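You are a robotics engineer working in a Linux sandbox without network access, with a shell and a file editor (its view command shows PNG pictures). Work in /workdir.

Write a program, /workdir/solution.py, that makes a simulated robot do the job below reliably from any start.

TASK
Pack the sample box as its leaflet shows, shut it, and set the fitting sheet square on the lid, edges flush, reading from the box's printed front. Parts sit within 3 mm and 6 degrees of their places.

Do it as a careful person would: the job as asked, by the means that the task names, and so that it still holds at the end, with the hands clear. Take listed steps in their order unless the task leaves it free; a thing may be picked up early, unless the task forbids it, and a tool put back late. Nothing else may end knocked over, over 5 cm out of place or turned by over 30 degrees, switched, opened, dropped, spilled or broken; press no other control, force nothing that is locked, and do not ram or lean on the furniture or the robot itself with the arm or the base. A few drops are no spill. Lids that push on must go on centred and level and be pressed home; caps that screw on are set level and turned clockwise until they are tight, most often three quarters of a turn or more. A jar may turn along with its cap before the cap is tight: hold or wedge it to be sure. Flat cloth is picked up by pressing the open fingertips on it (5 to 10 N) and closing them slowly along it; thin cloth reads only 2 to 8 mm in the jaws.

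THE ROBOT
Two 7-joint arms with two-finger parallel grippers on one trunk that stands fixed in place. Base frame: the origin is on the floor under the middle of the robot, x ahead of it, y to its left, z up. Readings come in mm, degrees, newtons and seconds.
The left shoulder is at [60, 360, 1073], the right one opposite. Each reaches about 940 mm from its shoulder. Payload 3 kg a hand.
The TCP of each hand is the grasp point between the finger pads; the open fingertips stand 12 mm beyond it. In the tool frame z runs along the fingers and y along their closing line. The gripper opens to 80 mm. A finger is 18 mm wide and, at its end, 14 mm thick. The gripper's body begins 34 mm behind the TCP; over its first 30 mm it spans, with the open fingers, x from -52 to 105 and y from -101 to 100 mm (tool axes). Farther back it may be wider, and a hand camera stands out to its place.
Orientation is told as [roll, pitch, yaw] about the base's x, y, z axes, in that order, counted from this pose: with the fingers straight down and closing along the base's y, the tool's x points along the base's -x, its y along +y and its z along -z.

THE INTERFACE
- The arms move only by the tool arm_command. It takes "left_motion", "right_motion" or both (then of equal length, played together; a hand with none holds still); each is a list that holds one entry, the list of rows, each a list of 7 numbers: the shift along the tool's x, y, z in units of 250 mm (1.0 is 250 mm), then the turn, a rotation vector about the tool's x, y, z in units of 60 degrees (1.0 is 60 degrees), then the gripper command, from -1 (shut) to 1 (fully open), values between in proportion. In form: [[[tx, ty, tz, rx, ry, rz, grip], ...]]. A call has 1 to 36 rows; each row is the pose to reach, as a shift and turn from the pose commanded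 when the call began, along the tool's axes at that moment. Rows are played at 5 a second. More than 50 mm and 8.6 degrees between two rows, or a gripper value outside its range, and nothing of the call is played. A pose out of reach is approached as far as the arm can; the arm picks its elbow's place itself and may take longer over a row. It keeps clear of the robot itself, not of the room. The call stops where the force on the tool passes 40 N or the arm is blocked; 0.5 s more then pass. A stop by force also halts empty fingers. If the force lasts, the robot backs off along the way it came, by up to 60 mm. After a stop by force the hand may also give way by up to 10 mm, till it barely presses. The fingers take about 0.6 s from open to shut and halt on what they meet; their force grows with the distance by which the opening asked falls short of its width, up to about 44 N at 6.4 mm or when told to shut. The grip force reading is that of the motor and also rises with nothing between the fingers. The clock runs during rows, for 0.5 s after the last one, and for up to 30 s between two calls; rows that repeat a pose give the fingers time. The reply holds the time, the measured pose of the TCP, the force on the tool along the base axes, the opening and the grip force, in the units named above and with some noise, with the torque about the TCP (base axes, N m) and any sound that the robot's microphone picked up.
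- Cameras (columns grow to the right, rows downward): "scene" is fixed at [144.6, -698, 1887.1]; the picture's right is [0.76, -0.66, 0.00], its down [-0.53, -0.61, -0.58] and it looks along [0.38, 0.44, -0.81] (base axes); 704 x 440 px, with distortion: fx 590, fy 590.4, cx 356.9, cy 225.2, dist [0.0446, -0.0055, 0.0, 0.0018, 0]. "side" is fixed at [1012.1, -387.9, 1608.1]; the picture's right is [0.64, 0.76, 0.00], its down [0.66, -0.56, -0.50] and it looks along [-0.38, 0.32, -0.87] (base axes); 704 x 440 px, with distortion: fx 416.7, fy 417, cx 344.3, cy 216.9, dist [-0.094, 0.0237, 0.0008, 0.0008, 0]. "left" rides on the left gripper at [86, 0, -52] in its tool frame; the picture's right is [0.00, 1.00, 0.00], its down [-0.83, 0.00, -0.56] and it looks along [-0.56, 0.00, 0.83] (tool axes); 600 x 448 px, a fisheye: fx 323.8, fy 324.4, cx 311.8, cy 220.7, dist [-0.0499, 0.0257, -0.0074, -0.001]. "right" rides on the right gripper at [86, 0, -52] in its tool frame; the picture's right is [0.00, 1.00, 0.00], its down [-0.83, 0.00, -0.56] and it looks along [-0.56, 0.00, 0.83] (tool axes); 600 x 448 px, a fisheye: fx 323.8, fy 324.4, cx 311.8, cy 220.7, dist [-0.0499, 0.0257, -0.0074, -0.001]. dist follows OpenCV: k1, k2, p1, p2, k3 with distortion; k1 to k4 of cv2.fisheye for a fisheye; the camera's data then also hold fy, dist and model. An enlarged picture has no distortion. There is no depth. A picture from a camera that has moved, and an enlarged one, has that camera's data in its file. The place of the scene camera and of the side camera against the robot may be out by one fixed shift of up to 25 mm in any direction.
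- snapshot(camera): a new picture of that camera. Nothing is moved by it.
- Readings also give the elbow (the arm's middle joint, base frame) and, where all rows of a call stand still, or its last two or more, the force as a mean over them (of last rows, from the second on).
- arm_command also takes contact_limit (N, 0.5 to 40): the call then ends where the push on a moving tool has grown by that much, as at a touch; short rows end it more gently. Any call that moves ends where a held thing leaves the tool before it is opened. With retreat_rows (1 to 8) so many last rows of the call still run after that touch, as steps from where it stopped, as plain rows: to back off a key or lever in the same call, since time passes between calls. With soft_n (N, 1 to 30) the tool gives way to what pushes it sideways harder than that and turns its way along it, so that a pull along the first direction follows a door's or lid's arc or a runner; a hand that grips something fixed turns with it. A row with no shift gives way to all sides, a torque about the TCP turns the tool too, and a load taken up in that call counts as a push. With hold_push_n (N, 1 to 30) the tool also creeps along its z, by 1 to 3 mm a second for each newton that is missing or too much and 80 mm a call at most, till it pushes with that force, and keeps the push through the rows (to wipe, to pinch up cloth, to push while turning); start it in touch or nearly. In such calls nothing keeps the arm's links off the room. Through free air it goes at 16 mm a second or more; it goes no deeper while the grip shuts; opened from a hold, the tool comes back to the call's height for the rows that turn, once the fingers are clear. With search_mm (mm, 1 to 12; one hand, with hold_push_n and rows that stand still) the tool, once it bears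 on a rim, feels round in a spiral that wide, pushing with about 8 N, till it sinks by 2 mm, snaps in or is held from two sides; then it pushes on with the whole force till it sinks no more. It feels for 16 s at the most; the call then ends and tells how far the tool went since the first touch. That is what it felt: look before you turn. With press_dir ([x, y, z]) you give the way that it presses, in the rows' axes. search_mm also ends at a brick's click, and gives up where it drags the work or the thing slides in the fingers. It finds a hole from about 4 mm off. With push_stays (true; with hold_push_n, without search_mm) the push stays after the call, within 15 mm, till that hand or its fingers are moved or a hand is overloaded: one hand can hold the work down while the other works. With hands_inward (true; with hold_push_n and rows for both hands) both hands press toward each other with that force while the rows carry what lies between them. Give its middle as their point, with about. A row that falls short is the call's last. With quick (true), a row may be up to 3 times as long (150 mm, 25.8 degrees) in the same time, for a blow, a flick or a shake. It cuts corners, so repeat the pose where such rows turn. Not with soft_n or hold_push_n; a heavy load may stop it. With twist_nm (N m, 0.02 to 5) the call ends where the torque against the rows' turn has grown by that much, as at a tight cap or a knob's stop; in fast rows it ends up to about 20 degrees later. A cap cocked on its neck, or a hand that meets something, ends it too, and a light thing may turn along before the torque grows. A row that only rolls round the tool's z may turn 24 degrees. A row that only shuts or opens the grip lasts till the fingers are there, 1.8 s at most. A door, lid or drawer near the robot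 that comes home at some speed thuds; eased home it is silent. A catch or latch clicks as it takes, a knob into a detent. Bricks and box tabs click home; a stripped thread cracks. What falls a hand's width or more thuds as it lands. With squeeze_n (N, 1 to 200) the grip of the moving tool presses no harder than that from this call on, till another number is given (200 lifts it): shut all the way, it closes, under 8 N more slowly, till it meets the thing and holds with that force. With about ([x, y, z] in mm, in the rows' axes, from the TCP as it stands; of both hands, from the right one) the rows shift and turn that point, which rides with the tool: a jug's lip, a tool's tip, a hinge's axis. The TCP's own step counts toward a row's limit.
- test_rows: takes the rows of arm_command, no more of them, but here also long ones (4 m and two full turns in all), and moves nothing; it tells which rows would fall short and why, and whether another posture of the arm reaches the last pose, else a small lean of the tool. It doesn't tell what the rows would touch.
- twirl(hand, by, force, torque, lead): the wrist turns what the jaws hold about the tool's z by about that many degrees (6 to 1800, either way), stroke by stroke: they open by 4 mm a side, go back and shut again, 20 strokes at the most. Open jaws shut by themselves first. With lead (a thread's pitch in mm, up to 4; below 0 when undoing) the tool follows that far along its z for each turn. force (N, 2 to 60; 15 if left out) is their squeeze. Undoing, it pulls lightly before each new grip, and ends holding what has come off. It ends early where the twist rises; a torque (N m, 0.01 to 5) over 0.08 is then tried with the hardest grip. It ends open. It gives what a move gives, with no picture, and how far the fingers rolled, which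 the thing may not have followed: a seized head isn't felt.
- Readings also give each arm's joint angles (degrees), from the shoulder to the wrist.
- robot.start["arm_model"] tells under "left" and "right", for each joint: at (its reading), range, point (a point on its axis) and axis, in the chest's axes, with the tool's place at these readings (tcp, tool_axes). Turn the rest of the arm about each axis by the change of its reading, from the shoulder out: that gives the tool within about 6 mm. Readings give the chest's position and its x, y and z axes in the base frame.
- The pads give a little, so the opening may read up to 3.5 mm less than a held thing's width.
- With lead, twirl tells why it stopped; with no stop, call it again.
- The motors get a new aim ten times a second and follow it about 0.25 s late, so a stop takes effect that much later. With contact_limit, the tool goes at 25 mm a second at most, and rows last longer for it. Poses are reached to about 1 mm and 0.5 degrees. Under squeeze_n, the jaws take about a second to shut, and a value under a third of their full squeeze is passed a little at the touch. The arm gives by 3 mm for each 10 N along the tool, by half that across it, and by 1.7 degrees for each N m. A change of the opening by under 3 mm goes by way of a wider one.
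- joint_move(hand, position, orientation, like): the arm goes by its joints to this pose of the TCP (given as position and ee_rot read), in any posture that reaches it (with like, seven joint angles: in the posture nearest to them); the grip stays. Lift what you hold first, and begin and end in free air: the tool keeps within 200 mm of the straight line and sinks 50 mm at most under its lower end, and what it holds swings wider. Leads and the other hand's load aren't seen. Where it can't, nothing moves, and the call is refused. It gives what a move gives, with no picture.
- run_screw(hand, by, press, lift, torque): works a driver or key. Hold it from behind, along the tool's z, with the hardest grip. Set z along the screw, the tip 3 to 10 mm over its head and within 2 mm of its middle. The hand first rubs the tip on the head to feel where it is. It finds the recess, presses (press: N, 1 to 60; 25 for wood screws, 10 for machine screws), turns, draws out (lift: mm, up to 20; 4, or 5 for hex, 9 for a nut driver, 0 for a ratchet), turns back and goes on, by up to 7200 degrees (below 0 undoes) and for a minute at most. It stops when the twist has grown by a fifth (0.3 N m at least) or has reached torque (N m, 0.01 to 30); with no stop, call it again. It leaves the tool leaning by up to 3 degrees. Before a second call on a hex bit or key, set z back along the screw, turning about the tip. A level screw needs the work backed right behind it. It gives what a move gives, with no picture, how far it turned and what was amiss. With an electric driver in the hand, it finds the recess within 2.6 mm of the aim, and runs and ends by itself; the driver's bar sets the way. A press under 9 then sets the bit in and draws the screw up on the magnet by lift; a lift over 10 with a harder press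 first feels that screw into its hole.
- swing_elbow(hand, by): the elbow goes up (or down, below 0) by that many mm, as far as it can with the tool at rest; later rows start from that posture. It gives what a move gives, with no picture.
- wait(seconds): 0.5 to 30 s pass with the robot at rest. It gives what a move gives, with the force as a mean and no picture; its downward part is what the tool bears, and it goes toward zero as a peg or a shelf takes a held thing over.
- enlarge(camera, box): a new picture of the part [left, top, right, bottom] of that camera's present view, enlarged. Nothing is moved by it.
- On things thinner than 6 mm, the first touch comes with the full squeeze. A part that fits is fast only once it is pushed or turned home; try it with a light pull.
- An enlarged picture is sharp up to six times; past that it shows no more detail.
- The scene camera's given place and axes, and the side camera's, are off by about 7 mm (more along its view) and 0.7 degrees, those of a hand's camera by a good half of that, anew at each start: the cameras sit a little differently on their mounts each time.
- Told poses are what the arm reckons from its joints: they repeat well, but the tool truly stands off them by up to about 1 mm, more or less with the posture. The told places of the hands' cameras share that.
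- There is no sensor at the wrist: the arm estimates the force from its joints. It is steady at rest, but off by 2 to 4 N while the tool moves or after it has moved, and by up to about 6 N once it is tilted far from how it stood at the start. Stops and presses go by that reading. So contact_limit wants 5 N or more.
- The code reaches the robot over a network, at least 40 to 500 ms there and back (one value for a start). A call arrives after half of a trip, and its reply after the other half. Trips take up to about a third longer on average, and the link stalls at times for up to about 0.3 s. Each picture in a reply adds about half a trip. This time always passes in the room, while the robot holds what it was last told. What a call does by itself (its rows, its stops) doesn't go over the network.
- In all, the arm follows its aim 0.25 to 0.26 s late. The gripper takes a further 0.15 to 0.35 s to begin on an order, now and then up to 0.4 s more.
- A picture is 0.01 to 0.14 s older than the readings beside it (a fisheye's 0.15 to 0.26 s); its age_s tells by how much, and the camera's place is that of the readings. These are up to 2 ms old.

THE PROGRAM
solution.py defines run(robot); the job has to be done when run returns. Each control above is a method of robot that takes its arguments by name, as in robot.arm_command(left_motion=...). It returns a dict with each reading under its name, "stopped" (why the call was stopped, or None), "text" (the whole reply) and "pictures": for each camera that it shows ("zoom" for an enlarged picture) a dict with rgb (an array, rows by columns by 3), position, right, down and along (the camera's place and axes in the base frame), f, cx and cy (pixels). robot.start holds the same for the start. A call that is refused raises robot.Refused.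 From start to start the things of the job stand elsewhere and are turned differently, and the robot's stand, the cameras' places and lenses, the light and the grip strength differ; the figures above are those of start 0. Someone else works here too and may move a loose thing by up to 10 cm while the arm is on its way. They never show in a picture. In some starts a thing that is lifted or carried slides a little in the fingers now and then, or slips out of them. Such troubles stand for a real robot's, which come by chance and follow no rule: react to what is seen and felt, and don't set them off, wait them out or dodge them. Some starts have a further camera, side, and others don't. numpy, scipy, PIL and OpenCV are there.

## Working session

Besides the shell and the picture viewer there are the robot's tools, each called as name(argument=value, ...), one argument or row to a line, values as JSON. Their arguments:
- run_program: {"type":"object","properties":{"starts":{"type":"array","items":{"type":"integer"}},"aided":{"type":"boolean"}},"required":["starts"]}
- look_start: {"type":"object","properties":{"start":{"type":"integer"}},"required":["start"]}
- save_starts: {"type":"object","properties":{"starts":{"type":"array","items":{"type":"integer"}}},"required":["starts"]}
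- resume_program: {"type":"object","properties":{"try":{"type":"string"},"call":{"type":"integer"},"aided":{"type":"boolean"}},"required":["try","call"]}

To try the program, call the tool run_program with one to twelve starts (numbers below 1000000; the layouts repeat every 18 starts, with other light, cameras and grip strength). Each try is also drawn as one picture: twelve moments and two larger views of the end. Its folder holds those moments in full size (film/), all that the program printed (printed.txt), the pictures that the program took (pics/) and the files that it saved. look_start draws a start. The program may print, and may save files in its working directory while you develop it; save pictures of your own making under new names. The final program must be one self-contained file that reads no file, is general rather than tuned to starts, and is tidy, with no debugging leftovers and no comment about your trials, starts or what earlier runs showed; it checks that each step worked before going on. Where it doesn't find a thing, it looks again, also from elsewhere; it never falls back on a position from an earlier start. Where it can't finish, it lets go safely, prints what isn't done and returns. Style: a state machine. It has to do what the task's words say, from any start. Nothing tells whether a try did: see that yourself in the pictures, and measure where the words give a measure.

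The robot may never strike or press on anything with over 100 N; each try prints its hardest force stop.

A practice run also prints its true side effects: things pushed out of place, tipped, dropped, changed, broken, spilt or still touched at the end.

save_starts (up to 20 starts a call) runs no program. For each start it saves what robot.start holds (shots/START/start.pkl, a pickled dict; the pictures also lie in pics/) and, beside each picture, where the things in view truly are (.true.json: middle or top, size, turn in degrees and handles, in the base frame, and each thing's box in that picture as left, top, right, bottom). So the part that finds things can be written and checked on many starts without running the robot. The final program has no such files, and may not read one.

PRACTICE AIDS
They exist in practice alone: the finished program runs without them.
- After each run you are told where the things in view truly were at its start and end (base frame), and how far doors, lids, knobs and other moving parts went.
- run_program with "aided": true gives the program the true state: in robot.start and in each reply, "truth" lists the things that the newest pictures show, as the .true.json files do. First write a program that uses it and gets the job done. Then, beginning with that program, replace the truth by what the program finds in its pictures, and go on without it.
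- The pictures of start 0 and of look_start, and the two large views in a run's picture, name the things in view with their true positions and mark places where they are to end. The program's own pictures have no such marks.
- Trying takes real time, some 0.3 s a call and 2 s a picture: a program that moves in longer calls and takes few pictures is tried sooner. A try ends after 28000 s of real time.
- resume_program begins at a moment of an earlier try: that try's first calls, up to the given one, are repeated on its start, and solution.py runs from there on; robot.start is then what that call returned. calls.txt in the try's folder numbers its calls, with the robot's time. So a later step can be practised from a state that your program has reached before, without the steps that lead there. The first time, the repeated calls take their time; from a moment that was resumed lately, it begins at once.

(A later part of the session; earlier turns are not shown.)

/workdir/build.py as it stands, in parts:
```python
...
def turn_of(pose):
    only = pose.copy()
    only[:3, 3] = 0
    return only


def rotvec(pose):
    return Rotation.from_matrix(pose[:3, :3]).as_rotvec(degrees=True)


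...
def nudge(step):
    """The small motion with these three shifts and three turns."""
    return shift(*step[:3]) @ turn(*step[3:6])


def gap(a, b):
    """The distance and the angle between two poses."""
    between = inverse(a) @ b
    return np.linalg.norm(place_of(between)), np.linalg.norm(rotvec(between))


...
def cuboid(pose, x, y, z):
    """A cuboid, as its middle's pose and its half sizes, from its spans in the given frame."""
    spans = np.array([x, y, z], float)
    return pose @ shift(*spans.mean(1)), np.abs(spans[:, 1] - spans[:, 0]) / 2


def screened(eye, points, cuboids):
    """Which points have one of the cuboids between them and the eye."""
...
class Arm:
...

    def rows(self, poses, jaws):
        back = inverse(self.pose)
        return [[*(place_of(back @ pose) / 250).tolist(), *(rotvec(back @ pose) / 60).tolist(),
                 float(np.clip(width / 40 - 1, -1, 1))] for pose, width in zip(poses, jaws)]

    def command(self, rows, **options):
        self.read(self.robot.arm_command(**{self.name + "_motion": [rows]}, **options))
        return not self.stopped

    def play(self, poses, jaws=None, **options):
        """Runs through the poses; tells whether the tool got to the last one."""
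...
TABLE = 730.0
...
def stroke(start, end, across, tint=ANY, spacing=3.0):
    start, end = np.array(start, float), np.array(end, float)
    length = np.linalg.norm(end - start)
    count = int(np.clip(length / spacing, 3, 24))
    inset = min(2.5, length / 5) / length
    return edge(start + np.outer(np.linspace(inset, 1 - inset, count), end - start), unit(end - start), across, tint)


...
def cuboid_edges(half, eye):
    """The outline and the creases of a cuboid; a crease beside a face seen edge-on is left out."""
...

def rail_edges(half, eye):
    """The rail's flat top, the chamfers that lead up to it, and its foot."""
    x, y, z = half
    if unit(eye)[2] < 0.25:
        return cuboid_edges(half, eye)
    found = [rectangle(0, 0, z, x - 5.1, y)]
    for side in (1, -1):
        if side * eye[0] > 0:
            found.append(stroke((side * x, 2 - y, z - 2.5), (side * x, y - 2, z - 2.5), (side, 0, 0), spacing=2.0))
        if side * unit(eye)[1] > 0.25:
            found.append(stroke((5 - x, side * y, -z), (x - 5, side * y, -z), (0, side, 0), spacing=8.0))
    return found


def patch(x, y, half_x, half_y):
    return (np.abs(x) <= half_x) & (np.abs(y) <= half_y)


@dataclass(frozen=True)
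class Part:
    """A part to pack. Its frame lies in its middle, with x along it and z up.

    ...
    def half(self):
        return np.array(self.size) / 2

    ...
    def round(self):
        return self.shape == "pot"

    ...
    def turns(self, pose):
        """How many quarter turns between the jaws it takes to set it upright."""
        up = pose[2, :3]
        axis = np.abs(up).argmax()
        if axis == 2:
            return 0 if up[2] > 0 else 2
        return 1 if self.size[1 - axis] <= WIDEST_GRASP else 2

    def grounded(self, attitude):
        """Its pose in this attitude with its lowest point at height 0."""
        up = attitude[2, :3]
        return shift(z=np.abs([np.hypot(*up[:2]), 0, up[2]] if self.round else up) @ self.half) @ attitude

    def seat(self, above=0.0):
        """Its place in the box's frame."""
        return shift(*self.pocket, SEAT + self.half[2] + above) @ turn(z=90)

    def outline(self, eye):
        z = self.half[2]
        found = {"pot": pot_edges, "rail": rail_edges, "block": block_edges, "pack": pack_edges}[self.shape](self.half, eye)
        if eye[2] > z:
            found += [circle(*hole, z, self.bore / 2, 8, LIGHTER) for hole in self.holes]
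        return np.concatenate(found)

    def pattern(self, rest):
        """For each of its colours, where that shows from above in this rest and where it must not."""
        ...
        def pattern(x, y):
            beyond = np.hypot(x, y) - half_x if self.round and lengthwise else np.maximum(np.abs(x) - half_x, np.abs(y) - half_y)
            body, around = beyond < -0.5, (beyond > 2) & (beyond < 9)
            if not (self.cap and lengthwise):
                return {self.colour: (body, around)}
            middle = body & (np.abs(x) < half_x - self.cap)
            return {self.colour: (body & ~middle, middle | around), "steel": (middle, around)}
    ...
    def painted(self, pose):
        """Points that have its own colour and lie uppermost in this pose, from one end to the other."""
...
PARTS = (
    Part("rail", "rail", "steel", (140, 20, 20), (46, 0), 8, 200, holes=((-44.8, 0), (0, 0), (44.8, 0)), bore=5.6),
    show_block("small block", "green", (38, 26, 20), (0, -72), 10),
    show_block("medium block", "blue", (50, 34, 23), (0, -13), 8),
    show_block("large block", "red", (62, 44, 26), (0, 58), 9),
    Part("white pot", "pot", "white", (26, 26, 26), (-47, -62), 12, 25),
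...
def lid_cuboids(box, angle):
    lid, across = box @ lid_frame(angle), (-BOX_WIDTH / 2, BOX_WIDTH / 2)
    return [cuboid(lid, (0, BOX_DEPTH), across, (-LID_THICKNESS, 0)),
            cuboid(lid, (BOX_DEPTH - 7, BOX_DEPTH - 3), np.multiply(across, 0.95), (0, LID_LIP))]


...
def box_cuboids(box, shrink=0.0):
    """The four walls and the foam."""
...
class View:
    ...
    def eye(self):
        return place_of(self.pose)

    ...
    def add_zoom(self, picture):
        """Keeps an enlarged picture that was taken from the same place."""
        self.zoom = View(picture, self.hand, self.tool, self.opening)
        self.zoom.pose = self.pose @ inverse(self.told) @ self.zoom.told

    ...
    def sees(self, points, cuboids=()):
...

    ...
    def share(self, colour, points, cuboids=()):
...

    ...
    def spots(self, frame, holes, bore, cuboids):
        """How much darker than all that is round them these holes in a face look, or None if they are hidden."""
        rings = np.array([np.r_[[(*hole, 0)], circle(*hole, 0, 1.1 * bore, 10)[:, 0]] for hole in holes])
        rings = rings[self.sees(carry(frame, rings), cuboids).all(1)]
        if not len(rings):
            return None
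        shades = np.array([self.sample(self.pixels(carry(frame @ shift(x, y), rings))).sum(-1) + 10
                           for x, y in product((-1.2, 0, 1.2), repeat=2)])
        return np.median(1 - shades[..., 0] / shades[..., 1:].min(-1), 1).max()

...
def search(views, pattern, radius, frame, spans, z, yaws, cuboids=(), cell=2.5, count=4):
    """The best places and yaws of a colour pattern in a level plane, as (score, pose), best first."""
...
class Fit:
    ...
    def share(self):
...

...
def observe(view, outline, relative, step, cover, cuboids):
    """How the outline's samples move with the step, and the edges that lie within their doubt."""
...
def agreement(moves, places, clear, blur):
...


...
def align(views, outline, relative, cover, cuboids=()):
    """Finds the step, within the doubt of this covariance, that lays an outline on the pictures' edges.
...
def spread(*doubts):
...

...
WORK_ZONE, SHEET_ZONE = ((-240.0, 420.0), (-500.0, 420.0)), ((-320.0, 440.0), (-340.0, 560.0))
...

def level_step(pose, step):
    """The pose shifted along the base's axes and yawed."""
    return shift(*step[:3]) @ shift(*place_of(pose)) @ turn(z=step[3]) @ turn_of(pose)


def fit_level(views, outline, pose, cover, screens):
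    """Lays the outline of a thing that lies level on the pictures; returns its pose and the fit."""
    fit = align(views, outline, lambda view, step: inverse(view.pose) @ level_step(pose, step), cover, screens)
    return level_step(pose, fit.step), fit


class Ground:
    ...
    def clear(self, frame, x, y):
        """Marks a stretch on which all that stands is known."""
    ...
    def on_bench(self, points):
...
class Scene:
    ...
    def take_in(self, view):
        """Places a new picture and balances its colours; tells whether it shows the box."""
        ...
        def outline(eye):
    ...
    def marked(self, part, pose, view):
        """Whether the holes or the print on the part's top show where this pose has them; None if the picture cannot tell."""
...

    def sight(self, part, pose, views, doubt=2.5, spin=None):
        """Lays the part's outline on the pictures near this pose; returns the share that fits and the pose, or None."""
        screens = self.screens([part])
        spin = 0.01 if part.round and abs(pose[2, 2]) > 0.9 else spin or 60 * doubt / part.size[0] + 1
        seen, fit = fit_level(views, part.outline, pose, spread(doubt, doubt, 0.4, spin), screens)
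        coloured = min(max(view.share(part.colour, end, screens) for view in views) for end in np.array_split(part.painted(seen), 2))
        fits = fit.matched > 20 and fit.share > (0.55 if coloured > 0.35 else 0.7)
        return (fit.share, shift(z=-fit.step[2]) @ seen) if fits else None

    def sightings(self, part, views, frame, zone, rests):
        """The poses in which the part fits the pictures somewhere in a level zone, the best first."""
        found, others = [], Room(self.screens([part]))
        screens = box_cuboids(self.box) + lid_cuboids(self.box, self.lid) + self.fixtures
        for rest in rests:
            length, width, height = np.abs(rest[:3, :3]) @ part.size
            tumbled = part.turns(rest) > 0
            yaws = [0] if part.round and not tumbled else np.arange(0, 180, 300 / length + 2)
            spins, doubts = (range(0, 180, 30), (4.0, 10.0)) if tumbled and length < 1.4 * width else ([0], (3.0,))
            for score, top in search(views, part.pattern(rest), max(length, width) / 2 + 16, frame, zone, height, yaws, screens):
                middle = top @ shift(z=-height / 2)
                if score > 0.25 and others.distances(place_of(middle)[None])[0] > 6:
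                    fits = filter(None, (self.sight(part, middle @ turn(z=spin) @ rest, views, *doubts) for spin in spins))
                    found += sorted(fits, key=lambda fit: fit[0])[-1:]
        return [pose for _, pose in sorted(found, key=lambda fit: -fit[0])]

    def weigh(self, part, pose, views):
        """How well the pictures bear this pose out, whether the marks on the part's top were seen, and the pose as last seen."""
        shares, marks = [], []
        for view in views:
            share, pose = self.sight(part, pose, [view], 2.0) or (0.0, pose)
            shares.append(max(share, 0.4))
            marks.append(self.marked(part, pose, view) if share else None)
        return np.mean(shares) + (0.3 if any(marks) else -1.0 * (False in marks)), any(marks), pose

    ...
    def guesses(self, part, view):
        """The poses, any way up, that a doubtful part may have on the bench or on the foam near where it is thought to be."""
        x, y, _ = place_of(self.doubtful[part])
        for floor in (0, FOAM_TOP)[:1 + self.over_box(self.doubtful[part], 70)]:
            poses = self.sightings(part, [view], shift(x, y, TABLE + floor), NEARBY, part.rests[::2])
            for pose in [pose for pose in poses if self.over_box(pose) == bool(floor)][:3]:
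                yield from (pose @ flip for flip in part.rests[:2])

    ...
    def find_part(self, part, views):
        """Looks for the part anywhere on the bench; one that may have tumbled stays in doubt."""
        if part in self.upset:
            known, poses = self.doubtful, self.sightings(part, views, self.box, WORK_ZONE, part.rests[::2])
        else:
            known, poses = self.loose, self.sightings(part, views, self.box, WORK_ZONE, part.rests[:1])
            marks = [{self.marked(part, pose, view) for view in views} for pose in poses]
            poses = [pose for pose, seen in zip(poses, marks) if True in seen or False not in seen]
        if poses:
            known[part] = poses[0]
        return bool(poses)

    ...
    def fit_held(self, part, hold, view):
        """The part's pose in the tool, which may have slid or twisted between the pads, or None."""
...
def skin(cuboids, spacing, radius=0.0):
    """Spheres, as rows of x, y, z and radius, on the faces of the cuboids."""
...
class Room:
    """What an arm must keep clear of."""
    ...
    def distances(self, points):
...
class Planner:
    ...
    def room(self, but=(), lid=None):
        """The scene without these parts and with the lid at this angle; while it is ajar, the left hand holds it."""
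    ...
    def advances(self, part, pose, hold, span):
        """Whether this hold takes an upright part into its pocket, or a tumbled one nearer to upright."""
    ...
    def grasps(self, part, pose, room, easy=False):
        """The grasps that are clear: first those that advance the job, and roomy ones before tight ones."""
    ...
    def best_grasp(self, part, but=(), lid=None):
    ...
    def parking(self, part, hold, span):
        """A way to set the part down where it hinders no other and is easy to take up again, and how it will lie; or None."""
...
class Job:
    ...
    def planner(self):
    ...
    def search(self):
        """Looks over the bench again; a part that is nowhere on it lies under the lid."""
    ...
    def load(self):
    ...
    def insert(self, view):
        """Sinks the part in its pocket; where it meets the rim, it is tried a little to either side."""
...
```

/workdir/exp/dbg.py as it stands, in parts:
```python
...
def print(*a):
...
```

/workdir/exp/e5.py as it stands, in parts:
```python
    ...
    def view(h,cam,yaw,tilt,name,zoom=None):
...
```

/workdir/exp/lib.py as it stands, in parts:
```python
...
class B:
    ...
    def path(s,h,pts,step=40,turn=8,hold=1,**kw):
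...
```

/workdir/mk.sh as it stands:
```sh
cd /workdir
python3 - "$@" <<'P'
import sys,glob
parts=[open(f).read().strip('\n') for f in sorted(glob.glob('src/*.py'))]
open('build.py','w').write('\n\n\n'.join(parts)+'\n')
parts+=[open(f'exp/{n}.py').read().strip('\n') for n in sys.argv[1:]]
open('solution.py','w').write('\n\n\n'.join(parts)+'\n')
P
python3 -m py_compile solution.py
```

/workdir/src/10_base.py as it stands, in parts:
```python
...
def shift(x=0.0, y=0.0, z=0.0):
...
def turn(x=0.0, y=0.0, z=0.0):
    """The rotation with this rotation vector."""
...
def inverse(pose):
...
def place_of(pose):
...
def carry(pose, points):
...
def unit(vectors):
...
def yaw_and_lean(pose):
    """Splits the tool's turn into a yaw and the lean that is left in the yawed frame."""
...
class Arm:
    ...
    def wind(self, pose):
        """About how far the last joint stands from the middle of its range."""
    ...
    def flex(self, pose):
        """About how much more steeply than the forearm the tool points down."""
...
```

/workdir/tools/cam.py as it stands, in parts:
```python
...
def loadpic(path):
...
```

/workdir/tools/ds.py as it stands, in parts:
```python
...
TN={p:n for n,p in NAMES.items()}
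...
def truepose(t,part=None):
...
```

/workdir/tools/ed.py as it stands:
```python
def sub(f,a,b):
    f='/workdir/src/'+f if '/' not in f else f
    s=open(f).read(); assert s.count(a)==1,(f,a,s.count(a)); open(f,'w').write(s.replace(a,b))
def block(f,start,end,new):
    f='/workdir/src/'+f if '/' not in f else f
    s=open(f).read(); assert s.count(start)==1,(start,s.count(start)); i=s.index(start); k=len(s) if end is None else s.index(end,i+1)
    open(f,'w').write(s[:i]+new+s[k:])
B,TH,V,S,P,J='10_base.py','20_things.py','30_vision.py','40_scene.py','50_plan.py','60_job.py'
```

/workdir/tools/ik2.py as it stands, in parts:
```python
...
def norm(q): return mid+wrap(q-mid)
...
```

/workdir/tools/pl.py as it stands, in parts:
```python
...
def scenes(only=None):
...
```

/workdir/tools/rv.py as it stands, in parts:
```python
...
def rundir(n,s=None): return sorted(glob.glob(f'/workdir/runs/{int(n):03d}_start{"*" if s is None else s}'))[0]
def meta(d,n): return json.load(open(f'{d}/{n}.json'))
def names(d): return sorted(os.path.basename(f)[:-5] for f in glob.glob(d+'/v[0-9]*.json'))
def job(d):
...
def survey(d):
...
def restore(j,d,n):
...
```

View /tmp/a.png

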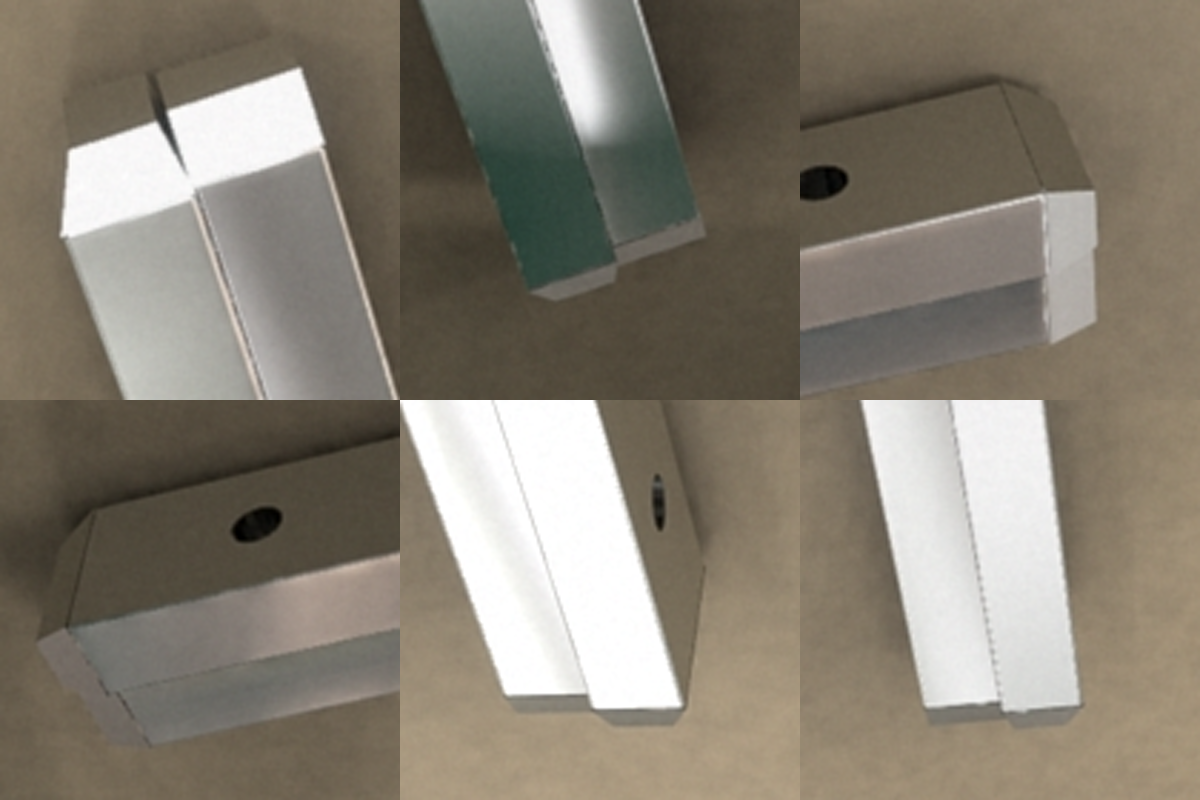

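```bash
cd /workdir; sh mk.sh; cat > /tmp/rail1.py <<'E'
import sys; sys.path.insert(0,'/workdir/tools')
from rv import *
from scipy.optimize import least_squares
d=rundir(30); j,_=survey(d); sc=j.scene; V={}
for n in ('v049','v115','v118','v122'):
    v,m=restore(j,d,n); print(n,sc.take_in(v)); v.add_zoom(loadpic(f'{d}/z{n}')); V[n]=v
pickle.dump(V,open('/tmp/railviews.pkl','wb'))
crop={0:('v115',170,60),1:('v115',300,450),2:('v118',430,190),3:('v118',50,280),4:('v122',310,430),5:('v049',210,450)}
def px(x,y):
    n,x0,y0=crop[int(x//400+3*(y//400))]; return n,np.array([x0+(x%400+.5)*.35-.5,y0+(y%400+.5)*.35-.5])
pose=shift(800,-183,740)@turn(z=118)@turn(x=-79); print(pose[:3,:3])
def ray(n,p):
    z=V[n].zoom; return carry(inverse(pose),z.eye), (inverse(pose)@z.pose)[:3,:3]@unit(np.r_[(p-z.centre)/z.focus,1])
def at(x,y,axis,val):
    o,r=ray(*px(x,y)); return (o+r*(val-o[axis])/r[axis]).round(1)
for nm,p in dict(A=(65,236),B=(192,195),C=(197,189),D=(322,148),a=(68,148),b=(158,120),c=(170,112),dd=(303,68),e=(63,98),f=(147,74),g=(155,72),h=(295,37)).items():
    print(nm,[at(*p,0,x) for x in ((65,-65) if nm.isupper() else (70,-70))])
E
python3 /tmp/rail1.py
```

```text
v049 False
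v115 True
v118 True
v122 True
[[-0.47 -0.17 -0.87]
 [ 0.88 -0.09 -0.46]
 [ 0.   -0.98  0.19]]
A [array([  65. ,  399.7, -207.5]), array([-65. , -13.7,  -4.6])]
B [array([  65. ,  414.2, -172.6]), array([-65. , -10.1,   4.2])]
C [array([  65. ,  418.8, -172.4]), array([-65. ,  -8.9,   4.2])]
D [array([  65. ,  433.8, -137.9]), array([-65. ,  -5.2,  12.9])]
a [array([  70. ,  505.4, -247.2]), array([-70. , -10.3,  -3.6])]
b [array([  70. ,  516.2, -218.1]), array([-70. ,  -7.9,   2.6])]
c [array([  70. ,  522.6, -215.9]), array([-70. ,  -6.5,   3.1])]
dd [array([  70. ,  541.8, -173.5]), array([-70. ,  -2.4,  12.3])]
e [array([  70. ,  569.3, -272.6]), array([-70. ,   3.5,  -9.1])]
f [array([  70. ,  577.2, -242.3]), array([-70. ,   5.2,  -2.5])]
g [array([  70. ,  577.6, -239.3]), array([-70. ,   5.3,  -1.9])]
h [array([  70. ,  583.8, -187.5]), array([-70. ,   6.6,   9.2])]
```

```bash
cd /workdir; cat > /tmp/rail2.py <<'E'
import sys; sys.path.insert(0,'/workdir/tools')
from rv import *
from scipy.optimize import least_squares
V=pickle.load(open('/tmp/railviews.pkl','rb'))
crop={0:('v115',170,60),1:('v115',300,450),2:('v118',430,190),3:('v118',50,280),4:('v122',310,430),5:('v049',210,450)}
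def px(x,y):
    n,x0,y0=crop[int(x//400+3*(y//400))]; return n,np.array([x0+(x%400+.5)*.35-.5,y0+(y%400+.5)*.35-.5])
pose=shift(800,-183,740)@turn(z=118)@turn(x=79)
def ray(n,p):
    z=V[n].zoom; return carry(inverse(pose),z.eye), (inverse(pose)@z.pose)[:3,:3]@unit(np.r_[(p-z.centre)/z.focus,1])
def at(x,y,axis,val):
    o,r=ray(*px(x,y)); return (o+r*(val-o[axis])/r[axis]).round(1)
for nm,p in dict(A=(65,236),B=(192,195),C=(197,189),D=(322,148),a=(68,148),b=(158,120),c=(170,112),dd=(303,68),e=(63,98),f=(147,74),g=(155,72),h=(295,37)).items():
    print(nm,at(*p,0,-65 if nm.isupper() else -70))
print('v115 far',[at(*p,1,10) for p in ((528,291),(615,258))],[at(*p,1,8) for p in ((697,215),(556,301),(617,279))])
print('v118 R',[at(*p,2,10) for p in ((1001,83),(1044,193))],[at(*p,1,10) for p in ((1044,193),(1043,277))],[at(*p,1,8) for p in ((1050,342),(1092,192),(1097,246))])
print('v118 L',[at(*p,2,10) for p in ((95,513),(68,628),(257,524))],[at(*p,1,10) for p in ((68,628),(117,692))],[at(*p,1,8) for p in ((150,745),(40,640))])
E
python3 /tmp/rail2.py
```

```text
A [-65.   11.    9.4]
B [-65.   10.9  -0.1]
C [-65.    9.8  -0.6]
D [-65.    9.6 -10. ]
a [-70.    8.2   7.2]
b [-70.    8.4   0.5]
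c [-70.    7.2  -0.5]
dd [-70.    6.8 -10.5]
e [-70.   -6.6   7.1]
f [-70.   -5.8   0.4]
g [-70.   -5.6  -0.2]
h [-70.   -2.7 -11.1]
v115 far [array([65.1, 10. ,  9.2]), array([64.4, 10. , -0.6])] [array([ 64.3,   8. , -10.3]), array([70.2,  8. ,  6.9]), array([69.9,  8. , -0.1])]
v118 R [array([-65.6,  -9.6,  10. ]), array([-65.4,  10.1,  10. ])] [array([-65.4,  10. ,   9.9]), array([-64.8,  10. ,   0.1])] [array([-65.5,   8. ,  -9.8]), array([-70.3,   8. ,   7.3]), array([-70.5,   8. ,   0.9])]
v118 L [array([63.7, -8.2, 10. ]), array([63.5, 11.1, 10. ]), array([43.9,  0.7, 10. ])] [array([64.1, 10. ,  9.2]), array([63.1, 10. , -0.4])] [array([ 64. ,   8. , -10.2]), array([68.6,  8. ,  7. ])]
```

```bash
cd /workdir; grep -m2 "test:" runs/030_start8/log.txt | cut -c1-400; sed -n 38,56p runs/030_start8/calls.txt | cut -c1-260; cat > /tmp/d1.py <<'E'
import sys; sys.path.insert(0,'/workdir/tools')
from ik import *
d=rundir(30); j,_=survey(d); sc=j.scene; v,m=restore(j,d,'v049'); p=PARTS[0]; a=j.right
print(yaw_and_lean(a.pose),a.wind(a.pose),place_of(a.pose))
pose=shift(799,-184,740)@turn(z=118)@turn(x=-90); sc.doubtful={}; sc.loose[p]=pose
for i,g in zip(range(5),j.planner.grasps(p,pose,j.planner.room([p]))):
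    print(yaw_and_lean(g.tool),round(a.wind(g.tool)),round(a.flex(g.tool)),place_of(g.hold),j.planner.advances(p,pose,g.hold,g.span))
E
python3 /tmp/d1.py
```

```text
  #51 test: right hand would fall short: row 5, 6 (row 5: joint 7 at its end (1 is at the shoulder); short by 4.0 mm and 111.0 degrees; another posture of the arm reaches t
  #52 test: right hand would fall short: row 5, 6 (row 5: joint 7 at its end (1 is at the shoulder); short by 4.0 mm and 111.0 degrees; another posture of the arm reaches t
38 80.4 s arm_command
39 83.2 s arm_command
40 84.8 s arm_command
41 89.7 s arm_command
42 89.8 s snapshot
43 95.2 s arm_command
44 95.3 s snapshot
45 101.1 s arm_command
46 101.2 s snapshot
47 111.4 s arm_command
48 112.4 s arm_command
49 112.5 s snapshot
50 116.1 s enlarge
51 118.4 s test_rows
52 118.5 s test_rows
53 118.7 s test_rows
54 118.8 s test_rows
55 119.0 s test_rows
56 119.2 s test_rows
(np.float64(-79.38714066297011), array([ 0.05, -0.84, -0.  ])) -136.71379549151055 [ 755.64 -211.18  846.78]
(np.float64(118.00000000000001), array([ 0., -0.,  0.])) 60 51 [ 0.  0. 14.] False
(np.float64(118.00000000000001), array([ 0., -0.,  0.])) 60 51 [ 0.  0. 15.] False
(np.float64(118.00000000000001), array([ 0., -0.,  0.])) 60 51 [0. 0. 9.] False
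(np.float64(118.00000000000001), array([ 0., -8.,  0.])) 62 56 [ 1.95  0.   13.86] False
(np.float64(118.00000000000001), array([ 0., -8.,  0.])) 62 56 [ 2.09  0.   14.85] False
```

```bash
cd /workdir; cat > /tmp/e4.py <<'E'
import sys; sys.path.insert(0,'/workdir/tools')
from ed import *
block(TH,"def rail_edges(","def patch(",'''def rail_edges(half, eye):
    """The rail's head, its narrower foot, and the tapers that lead to its end faces."""
    x, y, z = half
    halves = [cuboid(np.eye(4), (5.1 - x, x - 5.1), (-width, width), (0, height)) for width, height in ((y, z), (0.8 * y, -z))]
    found = []
    for pose, size in halves:
        edges = np.concatenate(cuboid_edges(size, eye - place_of(pose)))
        edges[:, 0] += place_of(pose)
        found.append(edges)
    tip = 0.75 * z
    for end in (x, -x):
        found += [stroke((end, -width, height), (end, width, height), (end / x, 0, height / tip), spacing=2.0)
                  for width, height in ((tip, tip), (0.8 * tip, -tip))]
        found += [stroke((end, side * tip, 0), (end, side * tip, tip), (end / x, side, 0)) for side in (1, -1)]
    edges = np.concatenate(found)
    solids = [(pose, size - 0.15) for pose, size in halves] + [(np.eye(4), np.array([x - 0.15, 0.8 * tip, tip]))]
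    waist = (edges[:, 0, 2] == 0) & (np.abs(edges[:, 0, 1]) < y)
    return edges[~screened(eye, edges[:, 0], solids) & ~waist]


''')
block(S,"def level_step(","def fit_level(",'''def level_step(pose, step):
    """The pose shifted along the base's axes, yawed and, by a fifth number, rolled about its own length."""
    return shift(*step[:3]) @ shift(*place_of(pose)) @ turn(z=step[3]) @ turn_of(pose) @ turn(x=step[4:].sum())


''')
block(S,"    def sight(","    def weigh(",'''    def sight(self, part, pose, views, doubt=2.5, spin=None):
        """Lays the part's outline on the pictures near this pose; returns the share that fits and the pose, or None.

        On its side, the rail may rest on its head alone or lean on its foot.
        """
        screens = self.screens([part])
        spin = 0.01 if part.round and abs(pose[2, 2]) > 0.9 else spin or 60 * doubt / part.size[0] + 1
        roll = [8.0] * (part.shape == "rail" and abs(pose[2, 1]) > 0.9)
        seen, fit = fit_level(views, part.outline, pose, spread(doubt, doubt, 0.4, spin, roll), screens)
        coloured = min(max(view.share(part.colour, end, screens) for view in views) for end in np.array_split(part.painted(seen), 2))
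        fits = fit.matched > 20 and fit.share > (0.55 if coloured > 0.35 else 0.7)
        return (fit.share, level_step(pose, fit.step[:4] * [1, 1, 0, 1])) if fits else None

    def sightings(self, part, views, frame, zone):
        """The poses in which the part fits the pictures somewhere in a level zone, the best first."""
        found, others = [], Room(self.screens([part]))
        screens = box_cuboids(self.box) + lid_cuboids(self.box, self.lid) + self.fixtures
        rests, flips = (part.rests[::2], part.rests[:2]) if part in self.upset else (part.rests[:1],) * 2
        for rest in rests:
            length, width, height = np.abs(rest[:3, :3]) @ part.size
            tumbled = part.turns(rest) > 0
            yaws = [0] if part.round and not tumbled else np.arange(0, 180, 300 / length + 2)
            spins, doubts = (range(0, 180, 30), (4.0, 10.0)) if tumbled and length < 1.4 * width else ([0], (3.0,))
            for score, top in search(views, part.pattern(rest), max(length, width) / 2 + 16, frame, zone, height, yaws, screens):
                middle = top @ shift(z=-height / 2)
                if score > 0.25 and others.distances(place_of(middle)[None])[0] > 6:
                    poses = (middle @ turn(z=spin) @ rest @ flip for spin, flip in product(spins, flips))
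                    fits = filter(None, (self.sight(part, pose, views, *doubts) for pose in poses))
                    found += sorted(fits, key=lambda fit: fit[0])[-1:]
        return [pose for _, pose in sorted(found, key=lambda fit: -fit[0])]

''')
sub(S,"NEARBY, part.rests[::2])","NEARBY)")
block(S,"        if part in self.upset:\n            known","        return bool(poses)",'''        poses = self.sightings(part, views, self.box, WORK_ZONE)
        if part not in self.upset:
            marks = [{self.marked(part, pose, view) for view in views} for pose in poses]
            poses = [pose for pose, seen in zip(poses, marks) if True in seen or False not in seen]
        if poses:
            (self.doubtful if part in self.upset else self.loose)[part] = poses[0]
''')
sub(V,"product((-1.2, 0, 1.2), repeat=2)","product((-0.35 * bore, 0, 0.35 * bore), repeat=2)")
block(B,"    def rows(self, poses, jaws):","    def command(",'''    def rows(self, poses, jaws):
        """Rows from the present pose; a turn is counted on past the half."""
        rows, last = [], np.zeros(3)
        for pose, width in zip(inverse(self.pose) @ np.array(poses), jaws):
            short = rotvec(pose)
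            last = min((short, short - 360 * unit(short)), key=lambda way: np.linalg.norm(way - last))
            rows.append([*(place_of(pose) / 250).tolist(), *(last / 60).tolist(), float(np.clip(width / 40 - 1, -1, 1))])
        return rows

''')
E
cp build.py /tmp/build_old.py; python3 /tmp/e4.py; sh mk.sh; cat > /tmp/r3.py <<'E'
import sys; sys.path.insert(0,'/workdir/tools')
from rv import *
import build
sys.path.insert(0,'/tmp'); import build_old
new=build.rail_edges; p=PARTS[0]; H=[];Sg=[]
for d in sorted(glob.glob('/workdir/runs/02[78]_*')):
    j=job(d); sc=j.scene
    for n in names(d):
        m=meta(d,n)
        if 'rail' in m['packed']: break
        t=[t for t in m['truth'] if t['name']==TN[p]]
        if not t or t[0]['tilt']>30 or not m['bench']: continue
        v,m=restore(j,d,n); sb=sc.take_in(v); r=[]
        if j.hold is not None and j.part is p:
            for f in (build_old.rail_edges,new):
                build.rail_edges=f; h=sc.fit_held(p,j.hold,v)
                fit=align([v],p.outline,lambda _,s: inverse(v.mount)@nudge(s)@j.hold,spread((1.0, 0.3, 0.3, 0.3, 0.6, 0.3)),box_cuboids(sc.box,.7))
                r+=[fit.share,*([np.nan]*6 if h is None else [*place_of(h@inverse(j.hold)),*rotvec(h@inverse(j.hold))])]
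            H.append(r)
        elif j.hold is None:
            pose=truepose(t[0],p)
            if v.sees(p.painted(pose),sc.screens([p])).mean()<0.7: continue
            for f in (build_old.rail_edges,new):
                build.rail_edges=f; q,fit=fit_level([v],p.outline,pose,spread(2.5,2.5,.4,2),sc.screens([p])); r+=[fit.share,gap(q,pose)[0]]
            Sg.append(r+[np.linalg.norm(v.eye-place_of(pose))])
H=np.array(H); Sg=np.array(Sg); print(len(H),np.percentile(H[:,[0,7]],[0,10,50],axis=0)); print(np.nanmean(H[:,8:]-H[:,1:7],0),np.nanstd(H[:,8:]-H[:,1:7],0),np.isnan(H).sum(0))
for s in (Sg[Sg[:,4]<330],Sg[Sg[:,4]>=330]): print(len(s),np.percentile(s[:,:4],[0,10,50,90],axis=0))
E
python3 /tmp/r3.py
```

```text
Traceback (most recent call last):
  File "/tmp/r3.py", line 24, in <module>
    build.rail_edges=f; q,fit=fit_level([v],p.outline,pose,spread(2.5,2.5,.4,2),sc.screens([p])); r+=[fit.share,gap(q,pose)[0]]
                              ~~~~~~~~~^^^^^^^^^^^^^^^^^^^^^^^^^^^^^^^^^^^^^^^^^^^^^^^^^^^^^^^^^
  File "/workdir/build.py", line 964, in fit_level
    fit = align(views, outline, lambda view, step: inverse(view.pose) @ level_step(pose, step), cover, screens)
  File "/workdir/build.py", line 923, in align
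    slopes, places, clear = (np.concatenate(column) for column in zip(
                                                                  ~~~^
  File "/workdir/build.py", line 924, in <genexpr>
    *(observe(view, outline, relative, fit.step, doubt, cuboids) for view in views)))
      ~~~~~~~^^^^^^^^^^^^^^^^^^^^^^^^^^^^^^^^^^^^^^^^^^^^^^^^^^^
  File "/workdir/build.py", line 886, in observe
    edges = outline(place_of(inverse(seen)))
  File "/workdir/build.py", line 489, in outline
    found += [circle(*hole, z, self.bore / 2, 8, LIGHTER) for hole in self.holes]
ValueError: operands could not be broadcast together with shapes (152,4,3) (3,8,4,3) (152,4,3) 
```

```bash
cd /workdir; python3 - <<'E'
import sys; sys.path.insert(0,'/workdir/tools')
from ed import *
sub(TH,"    return edges[~screened(eye, edges[:, 0], solids) & ~waist]","    return [edges[~screened(eye, edges[:, 0], solids) & ~waist]]")
E
sh mk.sh; python3 /tmp/r3.py
```

```text
61 [[0.21 0.26]
 [0.57 0.62]
 [0.96 0.8 ]]
[ 0.24 -0.01 -0.07  0.    0.1   0.02] [1.08 0.03 0.25 0.06 0.5  0.16] [0 3 3 3 3 3 3 0 1 1 1 1 1 1]
31 [[0.83 0.18 0.65 0.13]
 [0.88 0.36 0.77 0.37]
 [0.99 1.05 0.83 1.04]
 [1.   2.12 0.92 2.14]]
71 [[0.78 0.1  0.63 0.33]
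 [0.83 0.53 0.7  0.53]
 [0.95 1.09 0.85 1.09]
 [1.   2.06 0.94 2.08]]
```

```bash
cd /workdir; cat > /tmp/r4.py <<'E'
import sys; sys.path.insert(0,'/workdir/tools')
from rv import *
import collections
p=PARTS[0]
def cls(e):
    x,y,z=np.abs(e[0,0]),np.abs(e[0,1]),e[0,2]; a=np.abs(e[1]).argmax()
    if np.abs(e[3]).sum()>0: return 'hole'
    if a==0: return f'long y{y:.0f} z{z:.0f}'
    return f'x{x:.0f} '+(f'across z{z:.0f}' if a==1 else f'side y{y:.0f}')
def stat(v,rel,scr,S):
    eye=place_of(inverse(rel)); E=p.outline(eye); E=E[v.sees(carry(v.pose@rel,E[:,0]),scr)]
    sl,pl,cl=observe(v,lambda _:E,lambda _,s:rel@nudge(np.r_[s,0,0,0,0,0]),np.zeros(1),np.eye(1)*1e-6,scr)
    if len(pl)!=len(E): return
    h=agreement(np.zeros(len(pl)),pl,cl,0.8)>0.25
    for e,x in zip(E,h): S[cls(e)].append(x)
S={k:collections.defaultdict(list) for k in ('held','up','side')}
for d in sorted(glob.glob('/workdir/runs/02[78]_*'))+[rundir(30)]:
    j=job(d); sc=j.scene
    for n in names(d)[:40]:
        m=meta(d,n)
        if 'rail' in m['packed']: break
        t=[t for t in m['truth'] if t['name']==TN[p]]
        if not t or not m['bench'] or (t[0]['tilt']>30 and '030' not in d): continue
        v,m=restore(j,d,n); sb=sc.take_in(v)
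        if j.hold is not None and j.part is p:
            h=sc.fit_held(p,j.hold,v)
            if h is not None: stat(v,inverse(v.mount)@h,box_cuboids(sc.box,.7),S['held'])
        elif j.hold is None:
            side=t[0]['tilt']>30; pose=shift(800,-183,740)@turn(z=118)@turn(x=90) if side else truepose(t[0],p)
            if v.sees(p.painted(pose),sc.screens([p])).mean()<0.4 or np.linalg.norm(v.eye-place_of(pose))>330: continue
            q,fit=fit_level([v],p.outline,pose,spread(2.5,2.5,.4,2,[8.]*side),sc.screens([p])); stat(v,inverse(v.pose)@q,sc.screens([p]),S['side' if side else 'up'])
            if side and int(n[1:])<160: print(n,round(fit.share,2),fit.step,[r and round(r[0],2) for r in (sc.sight(p,pose@turn(x=a),[v],3.) for a in (0,90,180,270))])
for k in sorted(S['side']): print(k.ljust(18),*[f'{np.mean(s[k]):.2f} ({len(s[k])})'.ljust(13) if s[k] else ' '*13 for s in S.values()])
E
python3 /tmp/r4.py
```

```text
Traceback (most recent call last):
  File "/tmp/r4.py", line 32, in <module>
    if side and int(n[1:])<160: print(n,round(fit.share,2),fit.step,[r and round(r[0],2) for r in (sc.sight(p,pose@turn(x=a),[v],3.) for a in (0,90,180,270))])
                                                                                                  ^^^^^^^^^^^^^^^^^^^^^^^^^^^^^^^^^^^^^^^^^^^^^^^^^^^^^^^^^^^
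  File "/tmp/r4.py", line 32, in <genexpr>
    if side and int(n[1:])<160: print(n,round(fit.share,2),fit.step,[r and round(r[0],2) for r in (sc.sight(p,pose@turn(x=a),[v],3.) for a in (0,90,180,270))])
                                                                                                   ~~~~~~~~^^^^^^^^^^^^^^^^^^^^^^^^^
  File "/workdir/build.py", line 1172, in sight
    roll = [8.0] * (part.shape == "rail" and abs(pose[2, 1]) > 0.9)
           ~~~~~~^~~~~~~~~~~~~~~~~~~~~~~~~~~~~~~~~~~~~~~~~~~~~~~~~~
TypeError: can't multiply sequence by non-int of type 'numpy.bool'
```

```bash
cd /workdir; python3 - <<'E'
import sys; sys.path.insert(0,'/workdir/tools')
from ed import *
sub(S,'''roll = [8.0] * (part.shape == "rail" and abs(pose[2, 1]) > 0.9)''','''roll = [8.0] if part.shape == "rail" and abs(pose[2, 1]) > 0.9 else []''')
E
sh mk.sh; python3 /tmp/r4.py
```

```text
v042 0.74 [ -0.19  -0.27  -0.04  -0.01 -11.57] [np.float64(0.75), None, np.float64(0.75), None]
v044 0.82 [ -0.13  -0.29  -0.26   0.04 -11.1 ] [np.float64(0.82), np.float64(0.63), np.float64(0.75), None]
v046 0.74 [  0.68  -0.53  -0.16   0.19 -12.12] [np.float64(0.74), None, None, None]
v049 0.96 [  0.54  -0.09  -0.38   0.12 -13.32] [np.float64(0.94), np.float64(0.93), np.float64(0.76), None]
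v111 0.69 [-1.49 -0.43 -0.17  0.33 -4.54] [np.float64(0.89), None, np.float64(0.75), None]
v113 0.71 [  0.19  -0.38  -0.19  -0.04 -10.94] [np.float64(0.71), None, np.float64(0.61), None]
v115 0.85 [-0.5  -0.48 -0.18 -0.   -9.41] [np.float64(0.85), np.float64(0.7), np.float64(0.76), None]
v118 0.71 [  0.52   0.05  -0.13   0.23 -11.23] [np.float64(0.71), None, np.float64(0.58), None]
v122 0.82 [ -0.01   0.27  -0.02   0.27 -11.98] [np.float64(0.82), None, None, None]
v143 0.91 [  0.15  -0.13  -0.14   0.14 -12.5 ] [np.float64(0.88), np.float64(0.66), np.float64(0.83), None]
v145 0.63 [-0.95 -0.76 -0.12 -0.15 -8.18] [np.float64(0.64), None, np.float64(0.59), None]
v147 0.84 [-0.19 -0.3  -0.17  0.09 -9.68] [np.float64(0.85), np.float64(0.68), np.float64(0.81), None]
v150 0.76 [  0.44   0.11  -0.16   0.23 -11.54] [np.float64(0.76), None, np.float64(0.65), None]
v154 0.88 [  0.38  -0.06  -0.02   0.23 -12.17] [np.float64(0.88), None, None, None]
hole               0.94 (1339)   0.99 (720)    0.90 (233)   
long y10 z0                      0.69 (144)    0.92 (459)   
long y10 z10       0.94 (1741)   0.97 (1363)   0.80 (843)   
long y8 z-10                     0.52 (48)     0.81 (846)   
x65 across z-10    0.24 (25)     0.00 (2)      0.34 (128)   
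x65 across z10     0.88 (582)    0.93 (343)    0.54 (168)   
x65 side y10       0.64 (275)    0.84 (166)    0.85 (158)   
x65 side y8        0.20 (234)    0.16 (134)    0.85 (165)   
x70 across z-8     0.12 (228)    0.08 (138)    0.47 (139)   
x70 across z8      0.97 (406)    0.90 (350)    0.47 (162)   
x70 side y8        0.18 (336)    0.22 (206)    0.83 (189)   
```

```bash
cd /workdir; python3 - <<'E'
import sys; sys.path.insert(0,'/workdir/tools')
from ed import *
sub(TH,'''    waist = (edges[:, 0, 2] == 0) & (np.abs(edges[:, 0, 1]) < y)
    return [edges[~screened(eye, edges[:, 0], solids) & ~waist]]
''','''    (_, aside, up), lengthwise = edges[:, 0].T, edges[:, 1, 0] != 0
    faint = (up == 0) & (np.abs(aside) < y) | (up < tip) & ~lengthwise & (unit(eye)[2] > 0.5)
    return [edges[~screened(eye, edges[:, 0], solids) & ~faint]]
''')
sub(TH,"        found += [stroke((end, side * tip, 0), (end, side * tip, tip), (end / x, side, 0)) for side in (1, -1)]\n",
"        found += [stroke((end, side * tip, 0), (end, side * tip, tip), (end / x, side, 0)) for side in (1, -1)]\n")
E
sh mk.sh; python3 /tmp/r3.py; cat > tools/t_flip.py <<'E'
"""offline: chains of flips from random tumbled poses"""
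import sys; sys.path.insert(0,'/workdir/tools')
from pl import *
rg=np.random.default_rng(int(sys.argv[1])); only=sys.argv[2].split(',') if len(sys.argv)>2 else None
for s,j in scenes([int(x) for x in rg.choice(18,4,replace=False)]):
    sc=j.scene; L=dict(sc.loose); pl=j.planner
    for i,p in enumerate(PARTS):
        if only and p.name.split()[0] not in only: continue
        sc.packed={q:q.seat() for q in PARTS[:i]}; sc.loose={q:L[q] for q in PARTS[i+1:] if q in L}; sc.upset={p}
        k=rg.integers(1,len(p.rests)); room=pl.room()
        for _ in range(200):
            pose=shift(*(L[p][:2,3]+rg.uniform(-60,60,2)),TABLE)@p.grounded(turn(z=rg.uniform(0,360))@p.rests[k])
            b=skin([(pose,p.half)],8)[:,:3]
            if room.distances(b).min()>1 and sc.ground.on_bench(b): break
        out=[]; t=time.time()
        for step in range(7):
            sc.loose[p]=pose; pl.verdicts.clear()
            if not p.turns(pose): break
            g=pl.best_grasp(p)
            if g is None: g=pl.best_grasp(p,lid=22); out.append('L')
            if g is None: out.append('NOGRASP'); break
            j.right.pose=shift(z=35)@g.tool; del sc.loose[p]; h=nudge(rg.normal(0,1,6)*[.7,0,.5,0,1,0])@g.hold; r=pl.parking(p,h,g.span)
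            if r is None: out.append('NOPARK'); break
            sl=gap(r[0].tool@h,r[1])[1]
            out.append(f"{p.turns(pose)}>{p.turns(r[1])}[p{yaw_and_lean(g.tool)[1][1]:.0f} q{yaw_and_lean(r[0].tool)[1][1]:.0f} s{sl:.0f}]"); pose=r[1]
        print(s,p.name,k,*out,round(time.time()-t),flush=True)
E
timeout 550 python3 tools/t_flip.py 1
```

```text
61 [[0.21 0.26]
 [0.57 0.62]
 [0.96 0.92]]
[ 0.22 -0.01 -0.06 -0.    0.08  0.03] [1.08 0.03 0.25 0.06 0.5  0.16] [0 3 3 3 3 3 3 0 1 1 1 1 1 1]
31 [[0.83 0.18 0.65 0.18]
 [0.88 0.36 0.77 0.4 ]
 [0.99 1.05 0.96 1.05]
 [1.   2.12 1.   2.13]]
71 [[0.78 0.1  0.66 0.23]
 [0.83 0.53 0.74 0.51]
 [0.95 1.09 0.88 1.15]
 [1.   2.06 0.99 2.28]]
8 rail 5 2>2[p-0 q0 s0] 2>1[p36 q-54 s0] 1>0[p-12 q60 s18] 7
8 small block 4 1>1[p-16 q-16 s0] 1>0[p-12 q48 s30] 21
8 medium block 1 2>1[p-18 q59 s12] 1>0[p42 q-26 s21] 3
8 large block 5 1>0[p-12 q52 s27] 6
8 white pot 1 2>1[p36 q-27 s27] 1>0[p-12 q54 s24] 3
8 orange pack 1 2>1[p42 q-36 s12] 1>0[p42 q-28 s21] 0
8 yellow pot 2 1>0[p-24 q51 s15] 0
7 rail 4 2>2[p-8 q-7 s0] 2>1[p36 q-54 s0] 1>0[p-30 q52 s9] 11
7 small block 1 2>1[p48 q-26 s15] 1>0[p-6 q55 s30] 155
7 medium block 4 1>0[p-18 q48 s24] 7
7 large block 5 1>1[p-36 q54 s0] 1>0[p-24 q51 s18] 35
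7 white pot 1 2>1[p48 q-14 s27] 1>0[p36 q-27 s27] 2
7 orange pack 2 1>1[p0 q-1 s0] 1>0[p30 q-31 s30] 22
7 yellow pot 2 1>0[p-24 q53 s12] 0
17 rail 5 L 2>2[p-24 q-24 s0] 2>1[p42 q-47 s0] 1>0[p-42 q41 s6] 35
17 small block 3 1>0[p42 q-21 s27] 4
17 medium block 4 1>0[p42 q-26 s24] 3
17 large block 4 1>1[p0 q1 s0] 1>0[p-24 q47 s18] 13
17 white pot 2 1>0[p-24 q51 s15] 2
17 orange pack 2 1>0[p24 q-37 s30] 9
17 yellow pot 2 1>0[p42 q-27 s21] 0
12 rail 4 2>2[p-8 q-8 s0] 2>1[p36 q-55 s0] 1>0[p-30 q52 s9] 51
12 small block 3 1>1[p0 q1 s0] 1>0[p42 q-25 s24] 17
12 medium block 3 1>0[p-18 q52 s21] 5
12 large block 2 1>0[p42 q-29 s18] 1
12 white pot 1 2>1[p42 q-27 s21] 1>0[p-18 q51 s21] 3
12 orange pack 4 1>0[p-6 q60 s24] 5
12 yellow pot 1 2>1[p48 q-27 s15] 1>0[p42 q-27 s21] 48
```

```bash
cd /workdir; sh mk.sh dbg drop
```

```text
(no output)
```

run_program(
  starts=[8,12],
  aided=true,
)

```text
start 8: the program ran to its end; ended at 600 s after 252 calls; force stops 2, the hardest at 40 N; side effects: none; picture: runs/031_start8/film.png
truly, at the start (base frame, mm): white sample box middle [621.0, -32.0, 759.0], turned -83.0 degrees; sample rail middle [794.0, -274.0, 740.0], turned 100.0 degrees; large show block middle [716.0, -212.0, 743.0], turned -67.0 degrees; medium show block middle [510.0, -344.0, 741.0], turned 4.0 degrees; small show block middle [621.0, -208.0, 740.0], turned 87.0 degrees; yellow grease pot middle [496.0, -194.0, 744.0], turned -152.0 degrees; white cap pot middle [637.0, -328.0, 743.0], turned 80.0 degrees; orange seal pack middle [569.0, -259.0, 742.0], turned 96.0 degrees; fitting sheet middle [659.0, 192.0, 765.0], turned 5.0 degrees; sheet rest middle [659.0, 192.0, 747.0], turned -79.0 degrees; sample box lid middle [766.0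, -13.0, 827.0], turned to 150.0 degrees (shut 0.0, open 150.0); green magnet head middle [634.0, -438.0, 781.0], turned -90.0 degrees; blue camera head middle [572.0, -438.0, 779.0], turned -90.0 degrees; red probe head middle [696.0, -438.0, 775.0], turned -90.0 degrees; tool block middle [665.0, -438.0, 763.0], turned -90.0 degrees; yellow nozzle head middle [758.0, -438.0, 776.0], turned -90.0 degrees
truly, at the end (base frame, mm): white sample box middle [621.0, -32.0, 759.0], turned -83.0 degrees; sample rail middle [802.0, -269.0, 740.0], turned 73.0 degrees; large show block middle [716.0, -212.0, 743.0], turned -67.0 degrees; medium show block middle [510.0, -344.0, 741.0], turned 4.0 degrees; small show block middle [621.0, -208.0, 740.0], turned 87.0 degrees; yellow grease pot middle [496.0, -194.0, 744.0], turned -152.0 degrees; white cap pot middle [637.0, -328.0, 743.0], turned 80.0 degrees; orange seal pack middle [569.0, -259.0, 742.0], turned 96.0 degrees; fitting sheet middle [659.0, 192.0, 765.0], turned 5.0 degrees; blue camera head middle [572.0, -438.0, 779.0], turned -90.0 degrees; green magnet head middle [634.0, -438.0, 781.0], turned -90.0 degrees; red probe head middle [696.0, -438.0, 775.0], turned -90.0 degrees; dock post middle [645.0, -528.0, 775.0], turned -94.0 degrees; tool block middle [665.0, -438.0, 763.0], turned -90.0 degrees
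truly, parts that move: sample box lid turns from 0 (shut) to 150 (open) degrees: 150 at the start, 150 to 150 on the way, 150 at the end
The rail slipped out of the fingers. | Stopped: could not pick up the rail | Not done: pack the rail, pack the small block, pack the medium block, pack the large block, pack the white pot

start 12: the program ran to its end; ended at 521 s after 293 calls; force stops 0; side effects: none; picture: runs/031_start12/film.png
truly, at the start (base frame, mm): white sample box middle [631.0, 101.0, 759.0], turned -91.0 degrees; sample rail middle [791.0, -196.0, 740.0], turned 8.0 degrees; large show block middle [474.0, -37.0, 743.0], turned -151.0 degrees; medium show block middle [656.0, -186.0, 741.0], turned 20.0 degrees; small show block middle [471.0, -143.0, 740.0], turned 117.0 degrees; yellow grease pot middle [643.0, -86.0, 744.0], turned -89.0 degrees; white cap pot middle [512.0, 44.0, 743.0], turned 7.0 degrees; orange seal pack middle [569.0, -101.0, 742.0], turned 142.0 degrees; fitting sheet middle [707.0, 348.0, 765.0], turned 8.0 degrees; green magnet head middle [634.0, -288.0, 781.0], turned -90.0 degrees; blue camera head middle [572.0, -288.0, 779.0], turned -90.0 degrees; red probe head middle [696.0, -288.0, 775.0], turned -90.0 degrees; tool block middle [665.0, -288.0, 763.0], turned -90.0 degrees; yellow nozzle head middle [758.0, -288.0, 776.0], turned -90.0 degrees; sheet rest middle [707.0, 348.0, 747.0], turned -76.0 degrees; dock post middle [645.0, -378.0, 775.0], turned -94.0 degrees
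truly, at the end (base frame, mm): white sample box middle [634.0, 101.0, 759.0], turned -92.0 degrees; sample rail middle [680.0, 99.0, 764.0], turned 87.0 degrees; large show block middle [635.0, 159.0, 767.0], turned -92.0 degrees; medium show block middle [634.0, 89.0, 765.0], turned -92.0 degrees; small show block middle [632.0, 28.0, 764.0], turned 88.0 degrees; yellow grease pot middle [588.0, 165.0, 768.0], turned -171.0 degrees; white cap pot middle [585.0, 40.0, 767.0], turned 6.0 degrees; orange seal pack middle [585.0, 103.0, 766.0], turned -92.0 degrees; fitting sheet middle [707.0, 348.0, 765.0], turned 8.0 degrees; blue camera head middle [572.0, -288.0, 779.0], turned -90.0 degrees; green magnet head middle [634.0, -288.0, 781.0], turned -90.0 degrees; dock post middle [645.0, -378.0, 775.0], turned -94.0 degrees; red probe head middle [696.0, -288.0, 775.0], turned -90.0 degrees; dock beam middle [560.0, -598.0, 747.0], turned -90.0 degrees; tool block middle [665.0, -288.0, 763.0], turned -90.0 degrees; beam rest middle [560.0, -598.0, 736.0], turned -90.0 degrees
truly, parts that move: sample box lid turns from 0 (shut) to 150 (open) degrees: 150 at the start, 150 to 150 on the way, 150 at the end
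The orange pack slipped out of the fingers. | The yellow pot slipped out of the fingers. | Not done: shut the lid, set the sheet on the lid
```

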